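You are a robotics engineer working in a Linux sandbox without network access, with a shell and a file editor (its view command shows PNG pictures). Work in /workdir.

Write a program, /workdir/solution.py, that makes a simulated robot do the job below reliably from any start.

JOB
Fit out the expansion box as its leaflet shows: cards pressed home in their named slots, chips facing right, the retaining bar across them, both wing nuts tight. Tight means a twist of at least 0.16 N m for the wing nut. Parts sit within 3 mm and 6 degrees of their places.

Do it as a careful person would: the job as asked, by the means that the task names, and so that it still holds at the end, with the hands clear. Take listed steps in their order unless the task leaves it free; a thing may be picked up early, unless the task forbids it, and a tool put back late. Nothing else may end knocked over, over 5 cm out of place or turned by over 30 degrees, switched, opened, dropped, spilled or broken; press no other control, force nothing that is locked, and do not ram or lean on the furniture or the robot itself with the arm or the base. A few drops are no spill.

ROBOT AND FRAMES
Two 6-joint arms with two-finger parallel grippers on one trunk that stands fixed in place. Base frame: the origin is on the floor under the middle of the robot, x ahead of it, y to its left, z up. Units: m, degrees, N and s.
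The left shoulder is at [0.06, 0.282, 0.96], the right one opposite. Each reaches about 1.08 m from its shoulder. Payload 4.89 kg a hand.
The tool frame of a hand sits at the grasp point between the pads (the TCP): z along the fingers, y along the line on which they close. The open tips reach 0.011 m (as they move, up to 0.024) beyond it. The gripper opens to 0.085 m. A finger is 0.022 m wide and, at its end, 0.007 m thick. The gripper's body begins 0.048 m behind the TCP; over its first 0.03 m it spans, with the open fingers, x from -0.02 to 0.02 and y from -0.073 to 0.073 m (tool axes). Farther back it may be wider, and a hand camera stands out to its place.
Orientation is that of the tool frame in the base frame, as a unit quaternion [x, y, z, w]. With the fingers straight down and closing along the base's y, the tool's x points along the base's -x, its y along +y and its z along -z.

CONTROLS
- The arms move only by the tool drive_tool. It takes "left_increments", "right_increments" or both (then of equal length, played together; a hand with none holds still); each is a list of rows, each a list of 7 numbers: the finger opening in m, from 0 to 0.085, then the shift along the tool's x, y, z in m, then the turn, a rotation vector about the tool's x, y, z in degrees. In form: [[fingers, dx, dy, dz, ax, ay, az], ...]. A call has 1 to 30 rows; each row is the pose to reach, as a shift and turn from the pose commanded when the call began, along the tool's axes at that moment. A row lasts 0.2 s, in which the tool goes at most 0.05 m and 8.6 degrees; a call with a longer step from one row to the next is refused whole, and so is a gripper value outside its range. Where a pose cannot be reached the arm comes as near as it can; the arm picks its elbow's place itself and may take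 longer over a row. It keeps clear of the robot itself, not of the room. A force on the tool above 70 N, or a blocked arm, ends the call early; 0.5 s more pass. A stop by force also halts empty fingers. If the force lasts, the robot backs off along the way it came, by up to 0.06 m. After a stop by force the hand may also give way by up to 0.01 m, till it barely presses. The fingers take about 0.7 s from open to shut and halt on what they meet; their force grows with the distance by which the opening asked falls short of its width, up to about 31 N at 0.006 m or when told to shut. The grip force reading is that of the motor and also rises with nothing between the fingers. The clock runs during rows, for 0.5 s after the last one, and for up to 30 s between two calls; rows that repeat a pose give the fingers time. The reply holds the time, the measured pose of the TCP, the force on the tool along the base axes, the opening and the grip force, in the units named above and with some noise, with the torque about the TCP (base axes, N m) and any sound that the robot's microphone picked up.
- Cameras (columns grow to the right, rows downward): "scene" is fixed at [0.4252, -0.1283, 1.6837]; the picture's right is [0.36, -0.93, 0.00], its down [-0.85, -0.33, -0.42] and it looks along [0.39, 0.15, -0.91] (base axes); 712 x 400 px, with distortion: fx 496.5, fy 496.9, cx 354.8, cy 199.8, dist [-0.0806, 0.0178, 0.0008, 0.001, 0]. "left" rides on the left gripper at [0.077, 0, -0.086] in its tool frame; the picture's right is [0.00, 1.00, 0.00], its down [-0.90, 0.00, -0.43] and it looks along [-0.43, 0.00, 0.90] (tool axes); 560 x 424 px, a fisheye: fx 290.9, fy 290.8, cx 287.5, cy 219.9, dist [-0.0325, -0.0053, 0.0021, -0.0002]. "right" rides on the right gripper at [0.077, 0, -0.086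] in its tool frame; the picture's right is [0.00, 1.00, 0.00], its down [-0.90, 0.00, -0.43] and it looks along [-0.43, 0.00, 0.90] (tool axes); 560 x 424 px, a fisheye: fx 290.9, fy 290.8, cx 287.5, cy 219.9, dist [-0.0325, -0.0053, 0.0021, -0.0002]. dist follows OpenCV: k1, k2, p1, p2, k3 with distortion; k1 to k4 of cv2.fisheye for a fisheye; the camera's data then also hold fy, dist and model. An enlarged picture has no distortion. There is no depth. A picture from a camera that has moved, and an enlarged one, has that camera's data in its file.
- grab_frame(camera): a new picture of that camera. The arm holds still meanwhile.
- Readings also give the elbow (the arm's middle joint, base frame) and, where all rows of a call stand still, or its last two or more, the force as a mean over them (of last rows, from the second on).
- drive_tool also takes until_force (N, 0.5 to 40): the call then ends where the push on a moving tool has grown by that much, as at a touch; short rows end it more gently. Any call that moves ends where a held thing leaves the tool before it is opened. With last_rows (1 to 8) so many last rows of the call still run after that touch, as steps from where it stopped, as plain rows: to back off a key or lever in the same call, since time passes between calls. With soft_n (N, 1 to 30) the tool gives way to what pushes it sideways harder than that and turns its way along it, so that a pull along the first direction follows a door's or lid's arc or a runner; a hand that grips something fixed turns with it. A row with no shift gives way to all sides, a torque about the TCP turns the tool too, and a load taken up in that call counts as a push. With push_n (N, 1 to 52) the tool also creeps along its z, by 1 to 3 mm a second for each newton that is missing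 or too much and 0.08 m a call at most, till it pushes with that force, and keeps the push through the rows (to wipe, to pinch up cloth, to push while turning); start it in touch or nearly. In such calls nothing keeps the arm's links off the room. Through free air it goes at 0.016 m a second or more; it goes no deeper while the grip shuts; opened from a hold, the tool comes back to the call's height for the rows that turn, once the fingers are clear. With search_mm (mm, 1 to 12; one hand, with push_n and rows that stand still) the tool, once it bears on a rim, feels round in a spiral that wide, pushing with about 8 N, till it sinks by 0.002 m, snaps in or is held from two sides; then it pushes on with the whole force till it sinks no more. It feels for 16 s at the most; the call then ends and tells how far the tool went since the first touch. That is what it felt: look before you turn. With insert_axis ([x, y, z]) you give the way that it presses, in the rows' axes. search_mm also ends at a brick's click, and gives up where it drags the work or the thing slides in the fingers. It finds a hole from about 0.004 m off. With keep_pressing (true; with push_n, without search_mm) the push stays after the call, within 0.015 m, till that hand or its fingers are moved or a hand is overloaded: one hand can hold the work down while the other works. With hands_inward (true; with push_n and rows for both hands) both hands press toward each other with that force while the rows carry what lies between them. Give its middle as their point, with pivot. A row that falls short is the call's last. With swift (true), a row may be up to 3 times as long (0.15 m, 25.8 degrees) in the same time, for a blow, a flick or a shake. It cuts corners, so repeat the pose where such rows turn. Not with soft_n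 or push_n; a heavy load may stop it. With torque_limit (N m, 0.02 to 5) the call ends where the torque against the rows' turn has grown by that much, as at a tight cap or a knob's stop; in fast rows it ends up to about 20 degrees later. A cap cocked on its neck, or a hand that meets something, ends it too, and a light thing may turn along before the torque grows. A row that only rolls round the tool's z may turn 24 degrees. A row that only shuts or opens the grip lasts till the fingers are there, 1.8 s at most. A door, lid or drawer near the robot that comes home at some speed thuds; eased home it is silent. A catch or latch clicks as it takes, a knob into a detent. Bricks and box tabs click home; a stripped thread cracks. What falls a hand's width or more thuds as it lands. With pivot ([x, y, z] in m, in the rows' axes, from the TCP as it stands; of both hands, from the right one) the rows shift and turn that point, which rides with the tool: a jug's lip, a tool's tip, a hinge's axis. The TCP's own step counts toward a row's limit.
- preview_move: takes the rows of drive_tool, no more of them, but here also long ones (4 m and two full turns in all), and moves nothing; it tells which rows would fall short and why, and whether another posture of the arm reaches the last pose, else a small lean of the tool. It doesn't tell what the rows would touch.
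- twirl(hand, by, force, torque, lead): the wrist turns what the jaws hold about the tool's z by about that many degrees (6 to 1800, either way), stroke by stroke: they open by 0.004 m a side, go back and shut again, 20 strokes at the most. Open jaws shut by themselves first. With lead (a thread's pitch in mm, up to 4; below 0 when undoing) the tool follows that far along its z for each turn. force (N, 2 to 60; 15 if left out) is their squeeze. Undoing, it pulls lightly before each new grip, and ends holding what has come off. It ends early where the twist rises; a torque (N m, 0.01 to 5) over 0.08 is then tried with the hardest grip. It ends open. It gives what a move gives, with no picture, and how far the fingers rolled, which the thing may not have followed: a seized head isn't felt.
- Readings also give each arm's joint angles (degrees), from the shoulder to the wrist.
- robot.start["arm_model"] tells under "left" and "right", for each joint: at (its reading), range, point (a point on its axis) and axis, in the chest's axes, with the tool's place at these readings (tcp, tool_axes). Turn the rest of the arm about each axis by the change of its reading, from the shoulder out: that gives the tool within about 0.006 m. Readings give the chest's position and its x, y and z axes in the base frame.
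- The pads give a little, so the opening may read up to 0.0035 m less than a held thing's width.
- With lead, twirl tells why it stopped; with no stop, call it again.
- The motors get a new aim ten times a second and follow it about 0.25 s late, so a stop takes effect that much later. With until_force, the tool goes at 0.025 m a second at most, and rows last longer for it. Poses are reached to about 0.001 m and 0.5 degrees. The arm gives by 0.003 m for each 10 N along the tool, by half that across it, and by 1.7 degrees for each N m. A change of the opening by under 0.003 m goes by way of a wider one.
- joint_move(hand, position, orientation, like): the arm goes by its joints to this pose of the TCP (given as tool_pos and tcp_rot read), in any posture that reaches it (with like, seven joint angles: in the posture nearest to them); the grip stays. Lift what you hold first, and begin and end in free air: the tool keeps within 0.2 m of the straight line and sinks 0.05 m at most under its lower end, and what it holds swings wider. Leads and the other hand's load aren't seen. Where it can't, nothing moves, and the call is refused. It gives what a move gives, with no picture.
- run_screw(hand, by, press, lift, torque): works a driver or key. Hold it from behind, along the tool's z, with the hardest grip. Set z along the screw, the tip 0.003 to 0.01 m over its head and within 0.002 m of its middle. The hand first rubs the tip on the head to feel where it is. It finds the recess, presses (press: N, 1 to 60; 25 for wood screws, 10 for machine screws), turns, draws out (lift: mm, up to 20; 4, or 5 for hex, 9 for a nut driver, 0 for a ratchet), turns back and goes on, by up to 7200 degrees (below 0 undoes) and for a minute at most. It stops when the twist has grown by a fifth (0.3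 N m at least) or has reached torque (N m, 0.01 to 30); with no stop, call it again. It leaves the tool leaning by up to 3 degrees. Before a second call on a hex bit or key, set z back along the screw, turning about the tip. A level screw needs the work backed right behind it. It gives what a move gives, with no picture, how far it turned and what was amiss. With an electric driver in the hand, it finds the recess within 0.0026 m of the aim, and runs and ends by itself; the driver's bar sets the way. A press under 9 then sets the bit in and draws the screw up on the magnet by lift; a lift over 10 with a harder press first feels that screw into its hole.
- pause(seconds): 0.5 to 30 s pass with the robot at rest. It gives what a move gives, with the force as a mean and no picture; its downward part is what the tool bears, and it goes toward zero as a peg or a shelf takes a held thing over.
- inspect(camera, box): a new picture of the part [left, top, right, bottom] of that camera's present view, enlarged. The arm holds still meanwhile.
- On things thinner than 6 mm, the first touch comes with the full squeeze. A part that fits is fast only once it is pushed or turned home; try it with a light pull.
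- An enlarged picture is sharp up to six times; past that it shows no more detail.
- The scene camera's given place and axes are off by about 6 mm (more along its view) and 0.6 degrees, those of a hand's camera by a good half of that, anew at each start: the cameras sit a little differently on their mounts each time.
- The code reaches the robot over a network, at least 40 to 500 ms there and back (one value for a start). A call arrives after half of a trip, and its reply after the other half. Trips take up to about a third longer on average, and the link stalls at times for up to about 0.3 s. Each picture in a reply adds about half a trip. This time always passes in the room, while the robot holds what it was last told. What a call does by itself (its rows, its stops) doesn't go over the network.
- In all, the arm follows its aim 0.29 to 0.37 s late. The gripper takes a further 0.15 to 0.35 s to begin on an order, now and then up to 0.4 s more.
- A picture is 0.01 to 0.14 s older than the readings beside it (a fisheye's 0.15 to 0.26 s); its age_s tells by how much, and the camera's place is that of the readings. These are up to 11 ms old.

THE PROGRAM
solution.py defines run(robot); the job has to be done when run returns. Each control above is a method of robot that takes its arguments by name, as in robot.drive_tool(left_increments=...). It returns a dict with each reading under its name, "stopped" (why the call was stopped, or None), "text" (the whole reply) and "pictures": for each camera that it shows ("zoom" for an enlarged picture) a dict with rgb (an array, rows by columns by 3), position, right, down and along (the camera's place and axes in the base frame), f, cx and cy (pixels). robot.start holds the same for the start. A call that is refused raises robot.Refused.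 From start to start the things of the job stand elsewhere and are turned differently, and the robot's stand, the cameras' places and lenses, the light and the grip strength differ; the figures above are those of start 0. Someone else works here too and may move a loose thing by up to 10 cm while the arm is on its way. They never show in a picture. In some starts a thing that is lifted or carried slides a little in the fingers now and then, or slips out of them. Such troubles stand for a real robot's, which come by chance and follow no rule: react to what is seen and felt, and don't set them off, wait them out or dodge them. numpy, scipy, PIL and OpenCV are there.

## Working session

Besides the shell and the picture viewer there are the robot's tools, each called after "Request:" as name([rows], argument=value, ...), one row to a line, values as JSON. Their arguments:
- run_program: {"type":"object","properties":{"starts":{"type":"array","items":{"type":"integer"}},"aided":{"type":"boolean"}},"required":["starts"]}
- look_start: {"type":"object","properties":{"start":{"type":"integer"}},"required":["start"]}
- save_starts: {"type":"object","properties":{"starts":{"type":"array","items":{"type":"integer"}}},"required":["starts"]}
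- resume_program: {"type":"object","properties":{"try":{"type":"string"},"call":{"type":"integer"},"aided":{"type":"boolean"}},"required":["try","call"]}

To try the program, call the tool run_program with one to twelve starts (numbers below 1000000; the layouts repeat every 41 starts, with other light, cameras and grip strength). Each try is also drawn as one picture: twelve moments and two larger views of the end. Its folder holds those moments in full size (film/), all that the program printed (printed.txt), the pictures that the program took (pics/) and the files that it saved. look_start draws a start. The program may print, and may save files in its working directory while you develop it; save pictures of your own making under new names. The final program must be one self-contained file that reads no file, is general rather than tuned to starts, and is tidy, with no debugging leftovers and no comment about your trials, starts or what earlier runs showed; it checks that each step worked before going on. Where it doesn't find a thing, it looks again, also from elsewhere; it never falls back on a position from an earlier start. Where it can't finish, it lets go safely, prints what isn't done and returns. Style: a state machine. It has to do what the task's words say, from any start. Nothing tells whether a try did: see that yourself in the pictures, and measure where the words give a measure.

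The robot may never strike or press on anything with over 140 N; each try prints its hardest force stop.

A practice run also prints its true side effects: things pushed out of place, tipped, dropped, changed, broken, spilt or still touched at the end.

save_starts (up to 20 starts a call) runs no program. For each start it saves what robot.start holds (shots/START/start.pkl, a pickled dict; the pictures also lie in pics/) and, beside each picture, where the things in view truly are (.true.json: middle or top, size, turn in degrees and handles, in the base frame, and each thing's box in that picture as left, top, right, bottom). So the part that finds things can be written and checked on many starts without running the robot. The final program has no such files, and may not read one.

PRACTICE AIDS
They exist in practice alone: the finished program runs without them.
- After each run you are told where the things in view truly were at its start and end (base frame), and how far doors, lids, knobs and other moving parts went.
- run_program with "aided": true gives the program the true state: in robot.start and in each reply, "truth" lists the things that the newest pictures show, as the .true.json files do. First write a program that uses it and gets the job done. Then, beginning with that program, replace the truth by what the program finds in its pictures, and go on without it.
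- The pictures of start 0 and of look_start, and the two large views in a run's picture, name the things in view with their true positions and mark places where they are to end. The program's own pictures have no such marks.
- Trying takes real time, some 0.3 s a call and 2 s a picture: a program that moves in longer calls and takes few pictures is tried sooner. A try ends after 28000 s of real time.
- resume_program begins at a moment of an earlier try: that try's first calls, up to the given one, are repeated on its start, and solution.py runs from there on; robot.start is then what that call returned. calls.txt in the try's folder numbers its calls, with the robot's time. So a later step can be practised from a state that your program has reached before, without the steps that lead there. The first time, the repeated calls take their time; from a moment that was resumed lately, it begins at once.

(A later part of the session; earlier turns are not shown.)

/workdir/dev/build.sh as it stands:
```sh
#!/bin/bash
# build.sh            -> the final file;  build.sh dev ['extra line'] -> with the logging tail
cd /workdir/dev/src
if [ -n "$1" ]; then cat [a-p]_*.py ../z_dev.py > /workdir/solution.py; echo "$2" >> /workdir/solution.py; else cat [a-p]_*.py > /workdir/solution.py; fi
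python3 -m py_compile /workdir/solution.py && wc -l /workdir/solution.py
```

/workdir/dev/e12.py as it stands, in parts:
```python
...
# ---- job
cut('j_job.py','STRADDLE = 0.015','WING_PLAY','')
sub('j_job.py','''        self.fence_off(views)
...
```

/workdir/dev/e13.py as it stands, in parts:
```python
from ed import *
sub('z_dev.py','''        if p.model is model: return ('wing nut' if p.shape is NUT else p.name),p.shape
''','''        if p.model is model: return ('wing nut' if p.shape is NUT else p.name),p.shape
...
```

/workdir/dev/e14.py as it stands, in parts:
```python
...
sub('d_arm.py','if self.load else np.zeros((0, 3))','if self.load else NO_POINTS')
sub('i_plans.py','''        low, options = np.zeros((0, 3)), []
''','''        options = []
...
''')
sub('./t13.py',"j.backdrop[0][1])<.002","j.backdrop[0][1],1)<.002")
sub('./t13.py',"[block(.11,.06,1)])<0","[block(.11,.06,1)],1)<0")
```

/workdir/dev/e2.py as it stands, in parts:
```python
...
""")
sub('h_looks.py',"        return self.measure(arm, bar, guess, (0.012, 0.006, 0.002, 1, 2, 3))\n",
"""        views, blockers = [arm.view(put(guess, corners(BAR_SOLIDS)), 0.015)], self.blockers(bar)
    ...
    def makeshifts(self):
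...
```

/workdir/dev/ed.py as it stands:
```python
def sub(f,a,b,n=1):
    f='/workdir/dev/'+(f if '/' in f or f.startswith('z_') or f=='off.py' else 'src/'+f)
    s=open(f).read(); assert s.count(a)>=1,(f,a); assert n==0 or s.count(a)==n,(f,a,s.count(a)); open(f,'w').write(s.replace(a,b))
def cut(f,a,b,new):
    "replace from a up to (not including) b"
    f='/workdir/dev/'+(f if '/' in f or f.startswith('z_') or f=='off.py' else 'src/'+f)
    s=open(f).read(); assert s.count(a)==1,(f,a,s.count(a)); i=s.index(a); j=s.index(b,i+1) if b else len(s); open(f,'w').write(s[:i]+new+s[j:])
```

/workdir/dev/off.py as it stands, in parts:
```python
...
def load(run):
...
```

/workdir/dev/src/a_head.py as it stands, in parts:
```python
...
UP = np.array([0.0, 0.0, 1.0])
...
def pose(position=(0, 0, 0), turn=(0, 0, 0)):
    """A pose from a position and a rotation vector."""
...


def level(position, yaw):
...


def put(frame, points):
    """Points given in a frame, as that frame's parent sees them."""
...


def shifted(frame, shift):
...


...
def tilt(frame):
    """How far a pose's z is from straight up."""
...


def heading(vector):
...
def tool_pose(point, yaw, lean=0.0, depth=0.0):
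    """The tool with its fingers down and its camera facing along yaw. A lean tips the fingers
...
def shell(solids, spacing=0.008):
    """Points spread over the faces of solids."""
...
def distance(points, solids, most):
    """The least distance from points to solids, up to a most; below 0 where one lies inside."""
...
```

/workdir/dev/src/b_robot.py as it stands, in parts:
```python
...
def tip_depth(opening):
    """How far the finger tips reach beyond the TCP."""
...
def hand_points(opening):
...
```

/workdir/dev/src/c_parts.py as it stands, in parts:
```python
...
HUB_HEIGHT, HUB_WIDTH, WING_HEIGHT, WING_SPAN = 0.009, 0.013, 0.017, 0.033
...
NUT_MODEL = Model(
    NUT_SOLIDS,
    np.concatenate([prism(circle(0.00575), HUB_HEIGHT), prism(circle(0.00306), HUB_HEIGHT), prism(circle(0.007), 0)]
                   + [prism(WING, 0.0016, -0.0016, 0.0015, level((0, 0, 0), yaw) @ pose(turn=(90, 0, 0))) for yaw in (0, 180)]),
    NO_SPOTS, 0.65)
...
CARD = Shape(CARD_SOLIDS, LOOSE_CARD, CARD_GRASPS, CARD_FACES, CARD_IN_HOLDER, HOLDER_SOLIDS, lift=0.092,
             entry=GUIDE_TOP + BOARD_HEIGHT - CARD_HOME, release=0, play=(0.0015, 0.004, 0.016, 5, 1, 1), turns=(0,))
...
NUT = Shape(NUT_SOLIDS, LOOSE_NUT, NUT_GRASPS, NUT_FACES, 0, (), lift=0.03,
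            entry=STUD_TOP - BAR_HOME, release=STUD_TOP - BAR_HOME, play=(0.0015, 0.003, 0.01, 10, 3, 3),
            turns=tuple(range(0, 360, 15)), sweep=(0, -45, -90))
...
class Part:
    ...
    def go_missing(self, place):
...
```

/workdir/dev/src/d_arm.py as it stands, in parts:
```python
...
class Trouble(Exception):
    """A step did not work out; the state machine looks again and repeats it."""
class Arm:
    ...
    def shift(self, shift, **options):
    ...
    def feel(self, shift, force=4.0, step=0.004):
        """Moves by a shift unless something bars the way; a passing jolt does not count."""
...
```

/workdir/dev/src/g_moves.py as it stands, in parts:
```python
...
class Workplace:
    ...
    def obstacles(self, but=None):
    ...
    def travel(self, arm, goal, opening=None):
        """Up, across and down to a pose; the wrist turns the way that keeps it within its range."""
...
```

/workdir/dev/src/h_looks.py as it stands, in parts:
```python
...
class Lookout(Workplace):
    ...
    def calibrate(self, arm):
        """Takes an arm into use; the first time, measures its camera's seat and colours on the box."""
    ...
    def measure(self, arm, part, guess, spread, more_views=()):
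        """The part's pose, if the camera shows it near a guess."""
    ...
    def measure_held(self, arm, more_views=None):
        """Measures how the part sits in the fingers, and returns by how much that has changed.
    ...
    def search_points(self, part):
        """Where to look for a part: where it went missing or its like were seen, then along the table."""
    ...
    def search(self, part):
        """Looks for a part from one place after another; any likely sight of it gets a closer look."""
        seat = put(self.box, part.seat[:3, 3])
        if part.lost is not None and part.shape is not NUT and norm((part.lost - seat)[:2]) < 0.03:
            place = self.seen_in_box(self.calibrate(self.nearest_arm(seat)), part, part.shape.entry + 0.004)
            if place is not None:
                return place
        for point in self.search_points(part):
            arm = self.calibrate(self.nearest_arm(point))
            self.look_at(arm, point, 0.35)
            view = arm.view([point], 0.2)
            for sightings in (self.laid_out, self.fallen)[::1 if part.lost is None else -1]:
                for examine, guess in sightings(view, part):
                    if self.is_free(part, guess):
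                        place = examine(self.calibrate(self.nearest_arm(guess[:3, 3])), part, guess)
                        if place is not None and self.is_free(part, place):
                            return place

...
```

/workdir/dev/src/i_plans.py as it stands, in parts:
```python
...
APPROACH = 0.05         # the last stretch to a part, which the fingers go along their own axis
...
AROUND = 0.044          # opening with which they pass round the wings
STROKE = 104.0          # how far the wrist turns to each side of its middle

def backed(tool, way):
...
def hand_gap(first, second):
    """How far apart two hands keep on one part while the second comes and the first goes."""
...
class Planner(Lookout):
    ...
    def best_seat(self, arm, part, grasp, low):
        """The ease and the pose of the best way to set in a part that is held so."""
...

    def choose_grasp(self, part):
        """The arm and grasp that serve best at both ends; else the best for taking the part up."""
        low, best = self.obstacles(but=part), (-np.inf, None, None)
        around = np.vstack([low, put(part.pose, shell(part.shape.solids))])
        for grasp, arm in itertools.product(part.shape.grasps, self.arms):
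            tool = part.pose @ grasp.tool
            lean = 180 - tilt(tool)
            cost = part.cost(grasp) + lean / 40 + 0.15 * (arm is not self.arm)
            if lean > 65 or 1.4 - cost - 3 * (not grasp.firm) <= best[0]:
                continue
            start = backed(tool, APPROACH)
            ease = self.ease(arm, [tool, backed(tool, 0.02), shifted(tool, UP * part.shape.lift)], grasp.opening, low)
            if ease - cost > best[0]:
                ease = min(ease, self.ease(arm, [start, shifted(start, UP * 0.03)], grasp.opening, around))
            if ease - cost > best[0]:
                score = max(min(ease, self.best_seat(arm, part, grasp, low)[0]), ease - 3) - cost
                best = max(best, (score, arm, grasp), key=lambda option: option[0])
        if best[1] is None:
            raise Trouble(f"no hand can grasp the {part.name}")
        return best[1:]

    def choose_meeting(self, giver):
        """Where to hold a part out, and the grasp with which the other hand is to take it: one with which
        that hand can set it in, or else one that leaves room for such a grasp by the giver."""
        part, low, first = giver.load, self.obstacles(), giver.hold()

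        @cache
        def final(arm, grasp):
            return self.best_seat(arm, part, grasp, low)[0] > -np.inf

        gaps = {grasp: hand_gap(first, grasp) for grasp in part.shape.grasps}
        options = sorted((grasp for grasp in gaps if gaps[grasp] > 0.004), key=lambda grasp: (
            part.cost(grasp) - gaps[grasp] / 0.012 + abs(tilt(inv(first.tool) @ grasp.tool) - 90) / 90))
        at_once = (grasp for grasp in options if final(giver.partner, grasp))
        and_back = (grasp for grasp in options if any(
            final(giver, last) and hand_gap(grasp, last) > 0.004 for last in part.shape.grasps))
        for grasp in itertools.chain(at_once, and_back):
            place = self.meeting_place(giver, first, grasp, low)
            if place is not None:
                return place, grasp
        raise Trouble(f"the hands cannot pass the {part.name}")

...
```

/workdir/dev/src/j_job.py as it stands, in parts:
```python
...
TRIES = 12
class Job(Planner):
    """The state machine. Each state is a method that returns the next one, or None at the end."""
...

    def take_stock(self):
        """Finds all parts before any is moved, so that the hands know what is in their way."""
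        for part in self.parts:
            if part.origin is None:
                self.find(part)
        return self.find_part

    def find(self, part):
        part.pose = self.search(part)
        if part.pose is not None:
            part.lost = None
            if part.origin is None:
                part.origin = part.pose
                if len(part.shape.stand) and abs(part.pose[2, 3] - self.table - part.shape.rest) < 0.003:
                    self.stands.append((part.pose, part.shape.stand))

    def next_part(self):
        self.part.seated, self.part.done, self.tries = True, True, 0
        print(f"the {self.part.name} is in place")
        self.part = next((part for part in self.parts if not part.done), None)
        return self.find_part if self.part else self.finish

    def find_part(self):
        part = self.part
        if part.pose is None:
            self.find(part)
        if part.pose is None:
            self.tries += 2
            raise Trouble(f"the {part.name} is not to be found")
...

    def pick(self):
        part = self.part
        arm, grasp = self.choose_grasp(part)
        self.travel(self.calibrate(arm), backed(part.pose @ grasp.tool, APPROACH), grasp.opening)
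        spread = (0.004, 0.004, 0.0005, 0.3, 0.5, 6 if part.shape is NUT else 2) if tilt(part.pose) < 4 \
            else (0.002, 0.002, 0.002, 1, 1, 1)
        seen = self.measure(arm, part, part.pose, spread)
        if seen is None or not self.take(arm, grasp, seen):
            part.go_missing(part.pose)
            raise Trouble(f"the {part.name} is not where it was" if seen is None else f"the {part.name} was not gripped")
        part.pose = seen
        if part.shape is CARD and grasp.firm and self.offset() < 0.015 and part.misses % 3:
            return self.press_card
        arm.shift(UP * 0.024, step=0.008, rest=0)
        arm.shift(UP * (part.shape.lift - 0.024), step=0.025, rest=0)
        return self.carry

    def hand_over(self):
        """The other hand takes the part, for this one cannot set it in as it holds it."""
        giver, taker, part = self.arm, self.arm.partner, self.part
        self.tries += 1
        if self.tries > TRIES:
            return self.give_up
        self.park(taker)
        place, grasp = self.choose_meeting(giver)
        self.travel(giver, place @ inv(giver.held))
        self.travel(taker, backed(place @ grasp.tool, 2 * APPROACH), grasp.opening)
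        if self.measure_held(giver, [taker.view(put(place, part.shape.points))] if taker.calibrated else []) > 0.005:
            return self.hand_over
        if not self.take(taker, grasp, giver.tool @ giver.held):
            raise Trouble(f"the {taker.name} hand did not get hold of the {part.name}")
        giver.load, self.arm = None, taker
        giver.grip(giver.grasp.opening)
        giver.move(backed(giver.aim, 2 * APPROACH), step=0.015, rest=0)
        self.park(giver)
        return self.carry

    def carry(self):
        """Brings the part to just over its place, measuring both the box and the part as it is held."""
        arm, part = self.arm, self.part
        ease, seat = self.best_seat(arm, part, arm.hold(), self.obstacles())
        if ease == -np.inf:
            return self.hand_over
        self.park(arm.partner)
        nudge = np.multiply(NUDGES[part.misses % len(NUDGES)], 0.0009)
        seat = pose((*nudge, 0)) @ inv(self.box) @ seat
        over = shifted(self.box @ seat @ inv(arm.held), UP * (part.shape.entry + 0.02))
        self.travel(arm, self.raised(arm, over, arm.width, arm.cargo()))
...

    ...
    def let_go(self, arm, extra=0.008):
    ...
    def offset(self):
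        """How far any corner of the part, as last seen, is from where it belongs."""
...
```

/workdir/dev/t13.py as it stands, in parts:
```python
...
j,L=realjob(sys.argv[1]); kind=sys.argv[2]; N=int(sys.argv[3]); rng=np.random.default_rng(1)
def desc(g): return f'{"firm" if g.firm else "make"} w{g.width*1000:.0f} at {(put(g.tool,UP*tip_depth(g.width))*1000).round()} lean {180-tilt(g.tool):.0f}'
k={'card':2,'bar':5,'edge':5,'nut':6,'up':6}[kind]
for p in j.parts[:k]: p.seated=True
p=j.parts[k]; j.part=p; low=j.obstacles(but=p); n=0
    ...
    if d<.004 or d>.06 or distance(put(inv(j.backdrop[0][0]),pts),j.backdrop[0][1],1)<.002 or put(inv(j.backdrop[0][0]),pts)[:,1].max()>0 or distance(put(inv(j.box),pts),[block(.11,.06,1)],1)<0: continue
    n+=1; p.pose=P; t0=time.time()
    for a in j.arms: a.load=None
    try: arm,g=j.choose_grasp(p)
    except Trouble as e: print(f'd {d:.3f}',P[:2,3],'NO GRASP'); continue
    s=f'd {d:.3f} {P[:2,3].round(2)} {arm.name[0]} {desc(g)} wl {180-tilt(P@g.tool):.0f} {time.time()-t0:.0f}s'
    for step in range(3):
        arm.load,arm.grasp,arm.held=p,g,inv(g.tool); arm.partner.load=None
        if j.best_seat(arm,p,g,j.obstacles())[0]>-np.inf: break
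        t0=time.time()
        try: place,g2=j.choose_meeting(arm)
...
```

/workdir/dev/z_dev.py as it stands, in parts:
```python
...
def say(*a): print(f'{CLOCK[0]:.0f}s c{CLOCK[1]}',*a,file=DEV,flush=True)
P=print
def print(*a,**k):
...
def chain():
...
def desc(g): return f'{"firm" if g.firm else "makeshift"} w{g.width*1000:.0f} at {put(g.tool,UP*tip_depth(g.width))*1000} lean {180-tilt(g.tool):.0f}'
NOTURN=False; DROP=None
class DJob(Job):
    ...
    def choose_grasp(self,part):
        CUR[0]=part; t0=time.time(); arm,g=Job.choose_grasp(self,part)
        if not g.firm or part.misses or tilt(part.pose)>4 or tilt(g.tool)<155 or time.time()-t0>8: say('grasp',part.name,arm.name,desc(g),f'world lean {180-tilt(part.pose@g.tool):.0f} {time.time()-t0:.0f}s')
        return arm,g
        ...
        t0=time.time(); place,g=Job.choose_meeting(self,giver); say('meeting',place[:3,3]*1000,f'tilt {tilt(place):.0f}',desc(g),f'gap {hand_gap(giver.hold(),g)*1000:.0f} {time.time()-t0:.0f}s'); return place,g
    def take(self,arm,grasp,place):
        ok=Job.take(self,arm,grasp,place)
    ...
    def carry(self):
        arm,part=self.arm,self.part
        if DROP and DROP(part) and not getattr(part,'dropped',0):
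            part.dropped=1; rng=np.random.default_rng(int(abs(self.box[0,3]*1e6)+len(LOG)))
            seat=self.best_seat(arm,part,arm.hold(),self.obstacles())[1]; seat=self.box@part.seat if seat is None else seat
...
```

```bash
cd /workdir/dev && cat > e3.py <<'E'
from ed import *
cut('i_plans.py','    def choose_grasp(','    def choose_meeting(','''    def choose_grasp(self, part):
        """The arm and grasp that serve best at both ends; else the best for taking the part up; else None."""
        shape, low, best = part.shape, self.obstacles(but=part), (-np.inf, None)
        around = np.vstack([low, put(part.pose, shell(shape.solids))])
        for grasp in itertools.chain(shape.grasps, shape.makeshifts):
            tool = part.pose @ grasp.tool
            lean = 180 - tilt(tool)
            if lean > 65 or 1.4 - grasp.cost - lean / 40 - 3 * (not grasp.firm) <= best[0]:
                continue
            start = backed(tool, APPROACH)
            for arm in self.arms:
                cost = part.cost(grasp) + lean / 40 + 0.15 * (arm is not self.arm)
                if shape is NUT:
                    cost += max(180 - tilt(grasp.tool) - RIGHTING_LEAN, 0) / 12
                ease = self.ease(arm, [tool, backed(tool, 0.02), shifted(tool, UP * shape.lift)], grasp.opening, low)
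                if ease - cost > best[0]:
                    ease = min(ease, self.ease(arm, [start, shifted(start, UP * 0.03)], grasp.opening, around))
                if ease - cost > best[0]:
                    score = max(min(ease, self.best_seat(arm, part, grasp, low)[0]), ease - 3) - cost
                    best = max(best, (score, (arm, grasp)), key=lambda option: option[0])
        return best[1]

    def free_spots(self, low):
        """Points of the table that lie among the things on it, but not close to any."""
        known = np.vstack([low, *(part.origin[:3, 3] for part in self.parts if part.origin is not None),
                           self.backdrop[0][0][:3, 3]])
        hull = cv2.convexHull(np.float32(known[:, :2]))
        grid = put(self.box, [(x, y, 0) for x, y in itertools.product(np.arange(-0.4, 0.41, 0.03), repeat=2)])
        return [point for point in grid if cv2.pointPolygonTest(hull, tuple(point[:2]), False) > 0
                and norm(low[:, :2] - point[:2], axis=1).min() > 0.04 and self.is_open(point)]

    def is_open(self, point):
        return all(distance(put(inv(frame), [point]), solids, 1) > 0.05 for frame, solids in self.backdrop)

    def choose_spot(self, arm):
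        """A pose in which to put a nut down for a better grasp: so nearly upright that it will stand, or
        else lying, with its top toward the arm."""
        low, best = self.obstacles(), (-np.inf, None)
        outline = np.vstack([NUT_MODEL.edges[:, 0], put(inv(arm.held), hand_points(arm.grasp.opening))])
        for point, yaw, slant in itertools.product(self.free_spots(low), range(0, 360, 30), SLANTS):
            place = level(point, yaw) @ pose(turn=(slant, 0, 0))
            heights = put(place, outline)[:, 2] - self.table
            place = shifted(place, -UP * heights.min())
            tools, fall = [place @ inv(arm.held)], heights[:len(NUT_MODEL.edges)].min() - heights.min()
            cost = abs(slant) / 30 + (180 - tilt(tools[0])) / 60 + 150 * fall + 2 * norm(point - self.box[:3, 3])
            if fall < 0.006 and tilt(tools[0]) > 115 and 1.4 - cost > best[0]:
                tools += [backed(tools[0], APPROACH), shifted(tools[0], UP * 0.04)]
                if abs(slant) > 90:
                    tools.append(tool_pose(point + 0.008 * UP, heading(-place[:3, 2]), 47, tip_depth(WING_SPAN)))
                best = max(best, (self.ease(arm, tools, arm.grasp.opening, low) - cost, place),
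                           key=lambda option: option[0])
        if best[1] is None:
            raise Trouble(f"there is no spot to put the {arm.load.name} down")
        return best[1]

''')
sub('i_plans.py',"        gaps = {grasp: hand_gap(first, grasp) for grasp in part.shape.grasps}\n",
"        gaps = {grasp: hand_gap(first, grasp) for grasp in part.shape.grasps + part.shape.makeshifts[:500]}\n")
sub('i_plans.py',"STROKE = 104.0 ","RIGHTING_LEAN = 75      # a nut grasped at up to this angle to its axis can be stood up on the table\nSLANTS = (0, 12, -12, 24, -24, 34, -34, 122, -122)      # at which a nut may be put down; it lies at the last\nSTROKE = 104.0 ")
cut('j_job.py','    def take_stock(','    def next_part(','''    def take_stock(self):
        """Finds all parts before any is moved, so that the hands know what is in their way."""
        for part in self.parts:
            if part.origin is None or part.lost is not None:
                self.find(part)
        return self.find_part

    def find(self, part):
        part.pose = self.search(part)
        if part.pose is None:
            part.lost = self.search_points(part)[0] if part.lost is None else part.lost
            return
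        part.lost = None
        if part.origin is None:
            part.origin = part.pose
            if len(part.shape.stand) and abs(part.pose[2, 3] - self.table - part.shape.rest) < 0.003:
                self.stands.append((part.pose, part.shape.stand))

    def doubt(self, reason):
        """The part is to be looked for anew, and so are the loose parts close to it."""
        point = put(self.part.pose, self.part.shape.middle)
        for other in self.parts:
            if not other.seated and other.pose is not None and norm(put(other.pose, other.shape.middle) - point) < 0.05:
                other.lost = put(other.pose, other.shape.middle)
        self.part.pose = None
        return Trouble(f"the {self.part.name} {reason}")

''')
cut('j_job.py','    def pick(self):','    def hand_over(','''    def pick(self):
        part, choice = self.part, self.choose_grasp(self.part)
        if choice is None:
            self.tries += 2
            raise self.doubt("lies where no hand can grasp it")
        arm, grasp = choice
        self.travel(self.calibrate(arm), backed(part.pose @ grasp.tool, APPROACH), grasp.opening)
        spread = (0.004, 0.004, 0.0005, 0.3, 0.5, 6 if part.shape is NUT else 2) if tilt(part.pose) < 4 \\
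            else (0.002, 0.002, 0.002, 1, 1, 1)
        seen = self.measure(arm, part, part.pose, spread)
        if seen is None:
            raise self.doubt("is not where it was")
        if not self.take(arm, grasp, seen):
            raise self.doubt("was not gripped")
        part.pose = seen
        if part.shape is CARD and grasp.firm and self.offset() < 0.015 and part.misses % 3:
            return self.press_card
        arm.shift(UP * 0.024, step=0.008, rest=0)
        arm.shift(UP * (part.shape.lift - 0.024), step=0.025, rest=0)
        return self.carry

    def put_down(self):
        """Puts a nut on the table to take it anew, for this hand cannot set it on as it holds it."""
        arm, nut = self.arm, self.part
        self.tries += 1
        if self.tries > TRIES:
            return self.give_up
        self.measure_held(arm)
        self.travel(arm, shifted(self.choose_spot(arm) @ inv(arm.held), UP * 0.02))
        if self.measure_held(arm) > 0.003:
            return self.put_down
        arm.feel(-UP * 0.022, force=2.5, step=0.002)
        nut.go_missing(self.let_go(arm))
        return self.find_part

''')
sub('j_job.py',"        if ease == -np.inf:\n            return self.hand_over\n","        if ease == -np.inf:\n            return self.put_down if part.shape is NUT else self.hand_over\n")
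sub('h_looks.py',"            for sightings in (self.laid_out, self.fallen)[::1 if part.lost is None else -1]:\n","            for sightings in (self.laid_out,) if part.lost is None else (self.fallen, self.laid_out):\n")
sub('z_dev.py',"arm,g=Job.choose_grasp(self,part)\n","r=Job.choose_grasp(self,part)\n        if r is None: say('NO GRASP',part.name,part.pose.round(5).tolist()); return r\n        arm,g=r\n")
sub('z_dev.py',"    def take(self,arm,grasp,place):","""    def choose_spot(self,arm):
        t0=time.time(); P_=Job.choose_spot(self,arm); say('spot',P_[:3,3]*1000,f'tilt {tilt(P_):.0f} lean {180-tilt(P_@inv(arm.held)):.0f} {time.time()-t0:.0f}s'); return P_
    def take(self,arm,grasp,place):""")
sub('z_dev.py',"lean {180-tilt(g.tool):.0f}'\nNOTURN","lean {180-tilt(g.tool):.0f} cost {g.cost:.2f}'\nNOTURN")
sub('./t13.py',"""    try: arm,g=j.choose_grasp(p)
    except Trouble as e: print(f'd {d:.3f}',P[:2,3],'NO GRASP'); continue
""","""    r=j.choose_grasp(p)
    if r is None: print(f'd {d:.3f}',P[:2,3],'NO GRASP'); continue
    arm,g=r
""")
sub('./t13.py',"        t0=time.time()\n        try: place,g2","""        t0=time.time()
        if p.shape is NUT:
            try: P=j.choose_spot(arm)
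            except Trouble: s+=' NO SPOT'; break
            s+=f' -> spot {P[:2,3].round(2)} tilt {tilt(P):.0f} lean {180-tilt(P@g.tool):.0f} {time.time()-t0:.0f}s'; arm.load=None
            p.pose=P if tilt(P)>90 else level((*P[:2,3],j.table),heading(P[:3,0])); r=j.choose_grasp(p)
            if r is None: s+=' NO GRASP'; break
            arm,g=r; s+=f' {arm.name[0]} {desc(g)}'; continue
        try: place,g2""")
E
python3 e3.py && (timeout 500 python3 t13.py 033_start3 nut 12 > o1.txt 2>&1 &) ; timeout 500 python3 t13.py 033_start11 card 14; cat o1.txt
```

```text
d 0.011 [ 0.71 -0.26] r make w53 at [ -2.   0. -12.] lean 90 wl 3 5s -> firm w12 at [  0.   0. -28.] lean 0 gap 14 at [0.   0.   0.19] 2s
d 0.020 [0.67 0.29] l make w53 at [ 2.  0. -8.] lean 90 wl 3 0s -> firm w12 at [  0.   1. -22.] lean 5 gap 13 at [0.   0.   0.19] 2s
d 0.017 [ 0.73 -0.08] l make w53 at [  2.   0. -12.] lean 90 wl 3 0s -> firm w12 at [  0.   2. -28.] lean 5 gap 12 at [0.   0.   0.19] 2s
d 0.058 [0.81 0.49] l make w53 at [ 2.  0. -8.] lean 90 wl 3 0s -> firm w12 at [  0.   1. -22.] lean 5 gap 13 at [0.   0.   0.19] 2s
d 0.012 [ 0.67 -0.22] l make w16 at [ 2. -0. -8.] lean 90 wl 3 0s -> make w4 at [  0.   0. -55.] lean 180 gap 18 at [ 0.   -0.    0.21] 2s -> firm w12 at [  0.  12. -30.] lean 30 gap 18 at [-0.07 -0.03  0.23] 2s
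d 0.051 [ 0.68 -0.1 ] l make w53 at [ 2.  0. -8.] lean 90 wl 3 0s -> firm w12 at [  0.   1. -22.] lean 5 gap 13 at [0.   0.   0.19] 2s
d 0.042 [0.85 0.43] l make w53 at [ 2.  0. -8.] lean 90 wl 3 0s -> firm w12 at [  0.   1. -22.] lean 5 gap 13 at [0.   0.   0.19] 2s
d 0.009 [0.72 0.45] l make w53 at [ 2.  0. -8.] lean 90 wl 3 0s -> firm w12 at [  0.   1. -22.] lean 5 gap 13 at [0.   0.   0.19] 2s
d 0.006 [0.73 0.46] l make w53 at [ 2.  0. -8.] lean 90 wl 3 0s -> firm w12 at [  0.   1. -22.] lean 5 gap 13 at [0.   0.   0.19] 2s
d 0.056 [0.78 0.5 ] l make w53 at [ 2.  0. -8.] lean 90 wl 3 0s -> firm w12 at [  0.   1. -22.] lean 5 gap 13 at [0.   0.   0.19] 2s
d 0.026 [0.81 0.42] l make w53 at [-2.  0. -8.] lean 90 wl 3 0s -> firm w12 at [  0.   1. -22.] lean 5 gap 13 at [0.   0.   0.19] 2s
d 0.017 [0.78 0.42] l make w53 at [ 2.  0. -8.] lean 90 wl 3 0s -> firm w12 at [  0.   1. -22.] lean 5 gap 13 at [0.   0.   0.19] 2s
d 0.037 [0.72 0.48] l make w53 at [-2.  0. -8.] lean 90 wl 3 0s -> firm w12 at [  0.   1. -22.] lean 5 gap 13 at [0.   0.   0.19] 2s
d 0.026 [0.69 0.45] l make w53 at [-2.  0. -8.] lean 90 wl 3 0s -> firm w12 at [  0.   1. -22.] lean 5 gap 13 at [0.   0.   0.19] 2s
d 0.043 [ 0.71 -0.42] r make w33 at [-0. -0.  5.] lean 75 wl 47 1s -> spot [0.74 0.24] tilt 34 lean 41 0s l firm w33 at [0. 0. 2.] lean 0
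d 0.038 [ 0.68 -0.1 ] l make w33 at [-0. -0.  5.] lean 75 wl 47 1s -> spot [0.74 0.24] tilt 34 lean 41 2s l firm w33 at [0. 0. 2.] lean 0
d 0.029 [ 0.82 -0.44] r make w33 at [-0. -1.  6.] lean 90 wl 32 1s -> spot [0.74 0.24] tilt 122 lean 32 1s l make w33 at [-0. -0.  5.] lean 75 -> spot [0.74 0.24] tilt 34 lean 41 2s l firm w33 at [0. 0. 2.] lean 0
d 0.034 [ 0.9007 -0.1624] NO GRASP
d 0.032 [0.82 0.3 ] l make w33 at [-0. -0.  5.] lean 75 wl 47 0s -> spot [0.74 0.24] tilt 34 lean 41 1s l firm w33 at [0. 0. 2.] lean 0
d 0.057 [0.86 0.29] l make w33 at [-0. -0.  5.] lean 75 wl 47 0s -> spot [0.74 0.24] tilt 34 lean 41 1s l firm w33 at [0. 0. 2.] lean 0
d 0.009 [ 0.7256 -0.3061] NO GRASP
d 0.029 [0.67 0.12] l make w33 at [-0. -0.  5.] lean 75 wl 47 1s -> spot [0.74 0.24] tilt 34 lean 41 2s l firm w33 at [0. 0. 2.] lean 0
d 0.037 [ 0.67 -0.14] l make w33 at [-0. -0.  5.] lean 75 wl 47 1s -> spot [0.74 0.24] tilt 34 lean 41 2s l firm w33 at [0. 0. 2.] lean 0
d 0.046 [0.67 0.02] l make w33 at [-0. -4.  6.] lean 105 wl 17 1s -> spot [0.74 0.24] tilt 122 lean 17 1s l make w33 at [-0. -0.  5.] lean 75 -> spot [0.74 0.24] tilt 34 lean 41 1s l firm w33 at [0. 0. 2.] lean 0
d 0.025 [ 0.7 -0. ] l make w33 at [-0. -0.  5.] lean 75 wl 47 1s -> spot [0.74 0.24] tilt 34 lean 41 2s l firm w33 at [0. 0. 2.] lean 0
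d 0.014 [ 0.8642 -0.244 ] NO GRASP
```

```bash
cd /workdir/dev && cat > e4.py <<'E'
from ed import *
sub('i_plans.py',"cost += max(180 - tilt(grasp.tool) - RIGHTING_LEAN, 0) / 12","cost += max(180 - tilt(grasp.tool) - RIGHTING_LEAN, 0) / 20")
sub('i_plans.py',"RIGHTING_LEAN = 75      # a nut grasped at up to this angle to its axis can be stood up on the table","RIGHTING_LEAN = 60      # a nut grasped at about this angle to its axis is easily stood up on the table")
sub('z_dev.py',"if DROP and DROP(part) and not getattr(part,'dropped',0):\n            part.dropped=1;","if DROP and DROP(part) and getattr(part,'dropped',0)<NDROP and (NDROP==1 or arm.grasp.firm):\n            part.dropped=getattr(part,'dropped',0)+1; self.tries=0;")
sub('z_dev.py',"NOTURN=False; DROP=None","NOTURN=False; DROP=None; NDROP=1")
E
python3 e4.py && ./build.sh dev 'NOTURN=True; GALLERY=True; TRIES=7; NDROP=2; DROP=lambda p: True; SKIP=[n+" card" for n in COLOURS]+["retaining bar"]'
```

```text
2173 /workdir/solution.py
```

Request:
run_program(starts=[0,2,7,8,13,17], aided=true)

```text
start 0: the program ran to its end; ended at 512 s after 280 calls; force stops 0; side effects: none; picture: runs/034_start0/film.png
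truly, at the start (base frame, m): expansion box middle [0.739, 0.086, 0.8], turned -97.0 degrees; retaining bar middle [0.744, 0.257, 0.759], turned 5.0 degrees; memory card middle [0.787, -0.206, 0.788], turned -70.0 degrees; video card middle [0.75, -0.103, 0.788], turned 110.0 degrees; sound card middle [0.799, -0.24, 0.788], turned -70.0 degrees; disk card middle [0.763, -0.139, 0.788], turned -70.0 degrees; printer card middle [0.774, -0.17, 0.788], turned 110.0 degrees; wing nut middle [0.706, 0.346, 0.748], turned -75.0 degrees; wing nut middle [0.763, 0.357, 0.748], turned 61.0 degrees; bar rest middle [0.744, 0.257, 0.747], turned -85.0 degrees; card holder middle [0.775, -0.171, 0.752], turned -70.0 degrees
truly, at the end (base frame, m): expansion box middle [0.739, 0.086, 0.8], turned -97.0 degrees; retaining bar middle [0.744, 0.257, 0.759], turned 4.0 degrees; memory card middle [0.787, -0.206, 0.788], turned -70.0 degrees; video card middle [0.75, -0.103, 0.788], turned 110.0 degrees; sound card middle [0.799, -0.24, 0.788], turned -70.0 degrees; disk card middle [0.763, -0.139, 0.788], turned -70.0 degrees; printer card middle [0.774, -0.17, 0.788], turned 110.0 degrees; wing nut middle [0.686, 0.304, 0.746], turned -173.0 degrees; wing nut middle [0.773, 0.411, 0.746], turned 41.0 degrees; folded club t-shirt middle [0.482, 0.688, 0.771], turned -89.0 degrees; folded club t-shirt middle [0.485, 0.692, 0.75], turned -91.0 degrees; microswitch middle [0.533, -0.59, 0.745], turned 70.0 degrees; microswitch middle [0.524, -0.659, 0.745], turned -165.0 degrees; microswitch middle [0.585, -0.651, 0.745], turned 10.0 degrees
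9 troubles; left: [] [512.2, 280] 71 views 425s real

start 2: the program ran to its end; ended at 3767 s after 1754 calls; force stops 0; side effects: none; picture: runs/034_start2/film.png
truly, at the start (base frame, m): expansion box middle [0.767, 0.0, 0.8], turned -85.0 degrees; retaining bar middle [0.719, 0.186, 0.759], turned 17.0 degrees; memory card middle [0.783, -0.309, 0.788], turned -100.0 degrees; video card middle [0.802, -0.201, 0.788], turned 80.0 degrees; sound card middle [0.777, -0.345, 0.788], turned -100.0 degrees; disk card middle [0.796, -0.239, 0.788], turned -100.0 degrees; printer card middle [0.79, -0.272, 0.788], turned 80.0 degrees; wing nut middle [0.776, 0.292, 0.748], turned 145.0 degrees; wing nut middle [0.82, 0.418, 0.748], turned 149.0 degrees; bar rest middle [0.719, 0.186, 0.747], turned -73.0 degrees; card holder middle [0.79, -0.273, 0.752], turned -100.0 degrees; microswitch middle [0.533, -0.64, 0.745], turned 70.0 degrees; expansion box leaflet middle [0.931, 0.0, 0.889], turned -90.0 degrees
truly, at the end (base frame, m): expansion box middle [0.767, 0.0, 0.8], turned -85.0 degrees; retaining bar middle [0.719, 0.186, 0.759], turned 17.0 degrees; memory card middle [0.783, -0.309, 0.788], turned -100.0 degrees; video card middle [0.802, -0.201, 0.788], turned 80.0 degrees; sound card middle [0.777, -0.345, 0.788], turned -100.0 degrees; disk card middle [0.796, -0.239, 0.788], turned -100.0 degrees; printer card middle [0.79, -0.272, 0.788], turned 80.0 degrees; wing nut middle [0.766, 0.105, 0.867], turned 171.0 degrees; wing nut middle [0.785, -0.102, 0.867], turned 95.0 degrees; folded club t-shirt middle [0.482, 0.638, 0.771], turned -89.0 degrees; folded club t-shirt middle [0.485, 0.642, 0.75], turned -91.0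 degrees; microswitch middle [0.533, -0.64, 0.745], turned 70.0 degrees
11 troubles; left: [] [3767.4, 1754] 539 views 3758s real

start 7: the program ran to its end; ended at 400 s after 254 calls; force stops 0; side effects: none; picture: runs/034_start7/film.png
truly, at the start (base frame, m): expansion box middle [0.738, 0.062, 0.8], turned 96.0 degrees; retaining bar middle [0.821, 0.283, 0.759], turned -1.0 degrees; memory card middle [0.716, -0.234, 0.788], turned -97.0 degrees; video card middle [0.729, -0.124, 0.788], turned 83.0 degrees; sound card middle [0.712, -0.27, 0.788], turned -97.0 degrees; disk card middle [0.725, -0.162, 0.788], turned -97.0 degrees; printer card middle [0.721, -0.196, 0.788], turned 83.0 degrees; wing nut middle [0.682, 0.333, 0.748], turned 1.0 degrees; wing nut middle [0.733, 0.38, 0.748], turned -31.0 degrees; card holder middle [0.721, -0.197, 0.752], turned -97.0 degrees; expansion box leaflet middle [0.903, 0.013, 0.889], turned -93.0 degrees; microswitch middle [0.533, -0.59, 0.745], turned 70.0 degrees; bar rest middle [0.821, 0.283, 0.747], turned -91.0 degrees
truly, at the end (base frame, m): expansion box middle [0.738, 0.062, 0.8], turned 96.0 degrees; retaining bar middle [0.821, 0.283, 0.759], turned -1.0 degrees; memory card middle [0.716, -0.234, 0.788], turned -97.0 degrees; video card middle [0.729, -0.124, 0.788], turned 83.0 degrees; sound card middle [0.712, -0.27, 0.788], turned -97.0 degrees; disk card middle [0.725, -0.162, 0.788], turned -97.0 degrees; printer card middle [0.721, -0.196, 0.788], turned 83.0 degrees; wing nut middle [0.719, 0.165, 0.867], turned -174.0 degrees; wing nut middle [0.733, 0.083, 0.758], turned 33.0 degrees; microswitch middle [0.533, -0.59, 0.745], turned 70.0 degrees;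 folded club t-shirt middle [0.482, 0.688, 0.771], turned -89.0 degrees; microswitch middle [0.524, -0.659, 0.745], turned -165.0 degrees
6 troubles; left: [] [400.3, 254] 61 views 311s real

start 8: the program ran to its end; ended at 1534 s after 746 calls; force stops 0; side effects: none; picture: runs/034_start8/film.png
truly, at the start (base frame, m): expansion box middle [0.748, -0.057, 0.8], turned -77.0 degrees; retaining bar middle [0.733, 0.121, 0.759], turned 4.0 degrees; memory card middle [0.717, -0.369, 0.788], turned -84.0 degrees; video card middle [0.707, -0.259, 0.788], turned 96.0 degrees; sound card middle [0.721, -0.405, 0.788], turned -84.0 degrees; disk card middle [0.71, -0.297, 0.788], turned -84.0 degrees; printer card middle [0.714, -0.331, 0.788], turned 96.0 degrees; wing nut middle [0.727, 0.289, 0.748], turned 142.0 degrees; wing nut middle [0.864, 0.361, 0.748], turned -99.0 degrees; card holder middle [0.714, -0.332, 0.752], turned -84.0 degrees; bar rest middle [0.733, 0.121, 0.747], turned -86.0 degrees; microswitch middle [0.533, -0.69, 0.745], turned 70.0 degrees; stick shaft middle [0.699, -0.755, 0.788], turned -90.0 degrees; gate plate middle [0.659, -0.755, 0.761], turned -90.0 degrees; parts rest middle [0.677, -0.755, 0.749], turned -90.0 degrees; microswitch middle [0.585, -0.751, 0.745], turned 10.0 degrees
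truly, at the end (base frame, m): expansion box middle [0.748, -0.057, 0.8], turned -77.0 degrees; retaining bar middle [0.733, 0.121, 0.759], turned 4.0 degrees; memory card middle [0.717, -0.369, 0.788], turned -84.0 degrees; video card middle [0.707, -0.259, 0.788], turned 96.0 degrees; sound card middle [0.721, -0.405, 0.788], turned -84.0 degrees; disk card middle [0.71, -0.297, 0.788], turned -84.0 degrees; printer card middle [0.714, -0.331, 0.788], turned 96.0 degrees; wing nut middle [0.733, 0.046, 0.867], turned 73.0 degrees; wing nut middle [0.768, -0.068, 0.763], turned 129.0 degrees; folded club t-shirt middle [0.482, 0.588, 0.771], turned -89.0 degrees; folded club t-shirt middle [0.485, 0.592, 0.75], turned -91.0 degrees; card holder middle [0.714, -0.332, 0.752], turned -84.0 degrees
6 troubles; left: [] [1534.4, 746] 219 views 1620s real

start 13: the program ran to its end; ended at 438 s after 269 calls; force stops 0; side effects: none; picture: runs/034_start13/film.png
truly, at the start (base frame, m): expansion box middle [0.453, 0.52, 0.8], turned -139.0 degrees; retaining bar middle [0.342, 0.609, 0.759], turned 49.0 degrees; memory card middle [0.661, 0.313, 0.788], turned -23.0 degrees; video card middle [0.559, 0.356, 0.788], turned 157.0 degrees; sound card middle [0.694, 0.3, 0.788], turned -23.0 degrees; disk card middle [0.595, 0.341, 0.788], turned -23.0 degrees; printer card middle [0.626, 0.328, 0.788], turned 157.0 degrees; wing nut middle [0.245, 0.713, 0.748], turned 132.0 degrees; wing nut middle [0.277, 0.759, 0.748], turned -171.0 degrees; bar rest middle [0.342, 0.609, 0.747], turned -41.0 degrees; expansion box leaflet middle [0.638, 0.616, 0.889], turned -47.0 degrees; microswitch middle [0.794, -0.111, 0.745], turned 115.0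 degrees; card holder middle [0.627, 0.328, 0.752], turned -23.0 degrees; microswitch middle [0.836, -0.166, 0.745], turned -120.0 degrees; microswitch middle [0.874, -0.117, 0.745], turned 55.0 degrees
truly, at the end (base frame, m): expansion box middle [0.453, 0.52, 0.8], turned -139.0 degrees; retaining bar middle [0.342, 0.609, 0.759], turned 49.0 degrees; memory card middle [0.661, 0.313, 0.788], turned -23.0 degrees; video card middle [0.559, 0.356, 0.788], turned 157.0 degrees; sound card middle [0.694, 0.3, 0.788], turned -23.0 degrees; disk card middle [0.595, 0.341, 0.788], turned -23.0 degrees; printer card middle [0.626, 0.328, 0.788], turned 157.0 degrees; wing nut middle [0.276, 0.74, 0.746], turned -82.0 degrees; wing nut middle [0.253, 0.656, 0.746], turned 142.0 degrees
9 troubles; left: ['right wing nut'] [437.6, 269] 62 views 356s real

start 17: the program ran to its end; ended at 1256 s after 620 calls; force stops 0; side effects: none; picture: runs/034_start17/film.png
truly, at the start (base frame, m): expansion box middle [0.494, -0.524, 0.8], turned -127.0 degrees; retaining bar middle [0.649, -0.354, 0.759], turned -42.0 degrees; memory card middle [0.251, -0.693, 0.788], turned -125.0 degrees; video card middle [0.314, -0.603, 0.788], turned 55.0 degrees; sound card middle [0.23, -0.722, 0.788], turned -125.0 degrees; disk card middle [0.292, -0.634, 0.788], turned -125.0 degrees; printer card middle [0.273, -0.662, 0.788], turned 55.0 degrees; wing nut middle [0.742, -0.206, 0.748], turned -49.0 degrees; wing nut middle [0.779, -0.3, 0.748], turned -116.0 degrees; stick shaft middle [-0.075, -0.993, 0.788], turned -135.0 degrees; card holder middle [0.272, -0.663, 0.752], turned -125.0 degrees; gate plate middle [-0.103, -0.964, 0.761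], turned -135.0 degrees; parts rest middle [-0.091, -0.977, 0.749], turned -135.0 degrees; folded club t-shirt middle [0.721, 0.11, 0.771], turned -134.0 degrees; bar rest middle [0.649, -0.354, 0.747], turned -132.0 degrees; folded club t-shirt middle [0.726, 0.11, 0.75], turned -136.0 degrees
truly, at the end (base frame, m): expansion box middle [0.494, -0.524, 0.8], turned -127.0 degrees; retaining bar middle [0.648, -0.354, 0.759], turned -43.0 degrees; memory card middle [0.251, -0.693, 0.788], turned -125.0 degrees; video card middle [0.314, -0.603, 0.788], turned 55.0 degrees; sound card middle [0.23, -0.722, 0.788], turned -125.0 degrees; disk card middle [0.292, -0.634, 0.788], turned -125.0 degrees; printer card middle [0.273, -0.662, 0.788], turned 55.0 degrees; wing nut middle [0.564, -0.447, 0.867], turned -112.0 degrees; wing nut middle [0.438, -0.612, 0.867], turned 38.0 degrees; card holder middle [0.272, -0.663, 0.752], turned -125.0 degrees
6 troubles; left: [] [1255.8, 620] 186 views 1420s real
```

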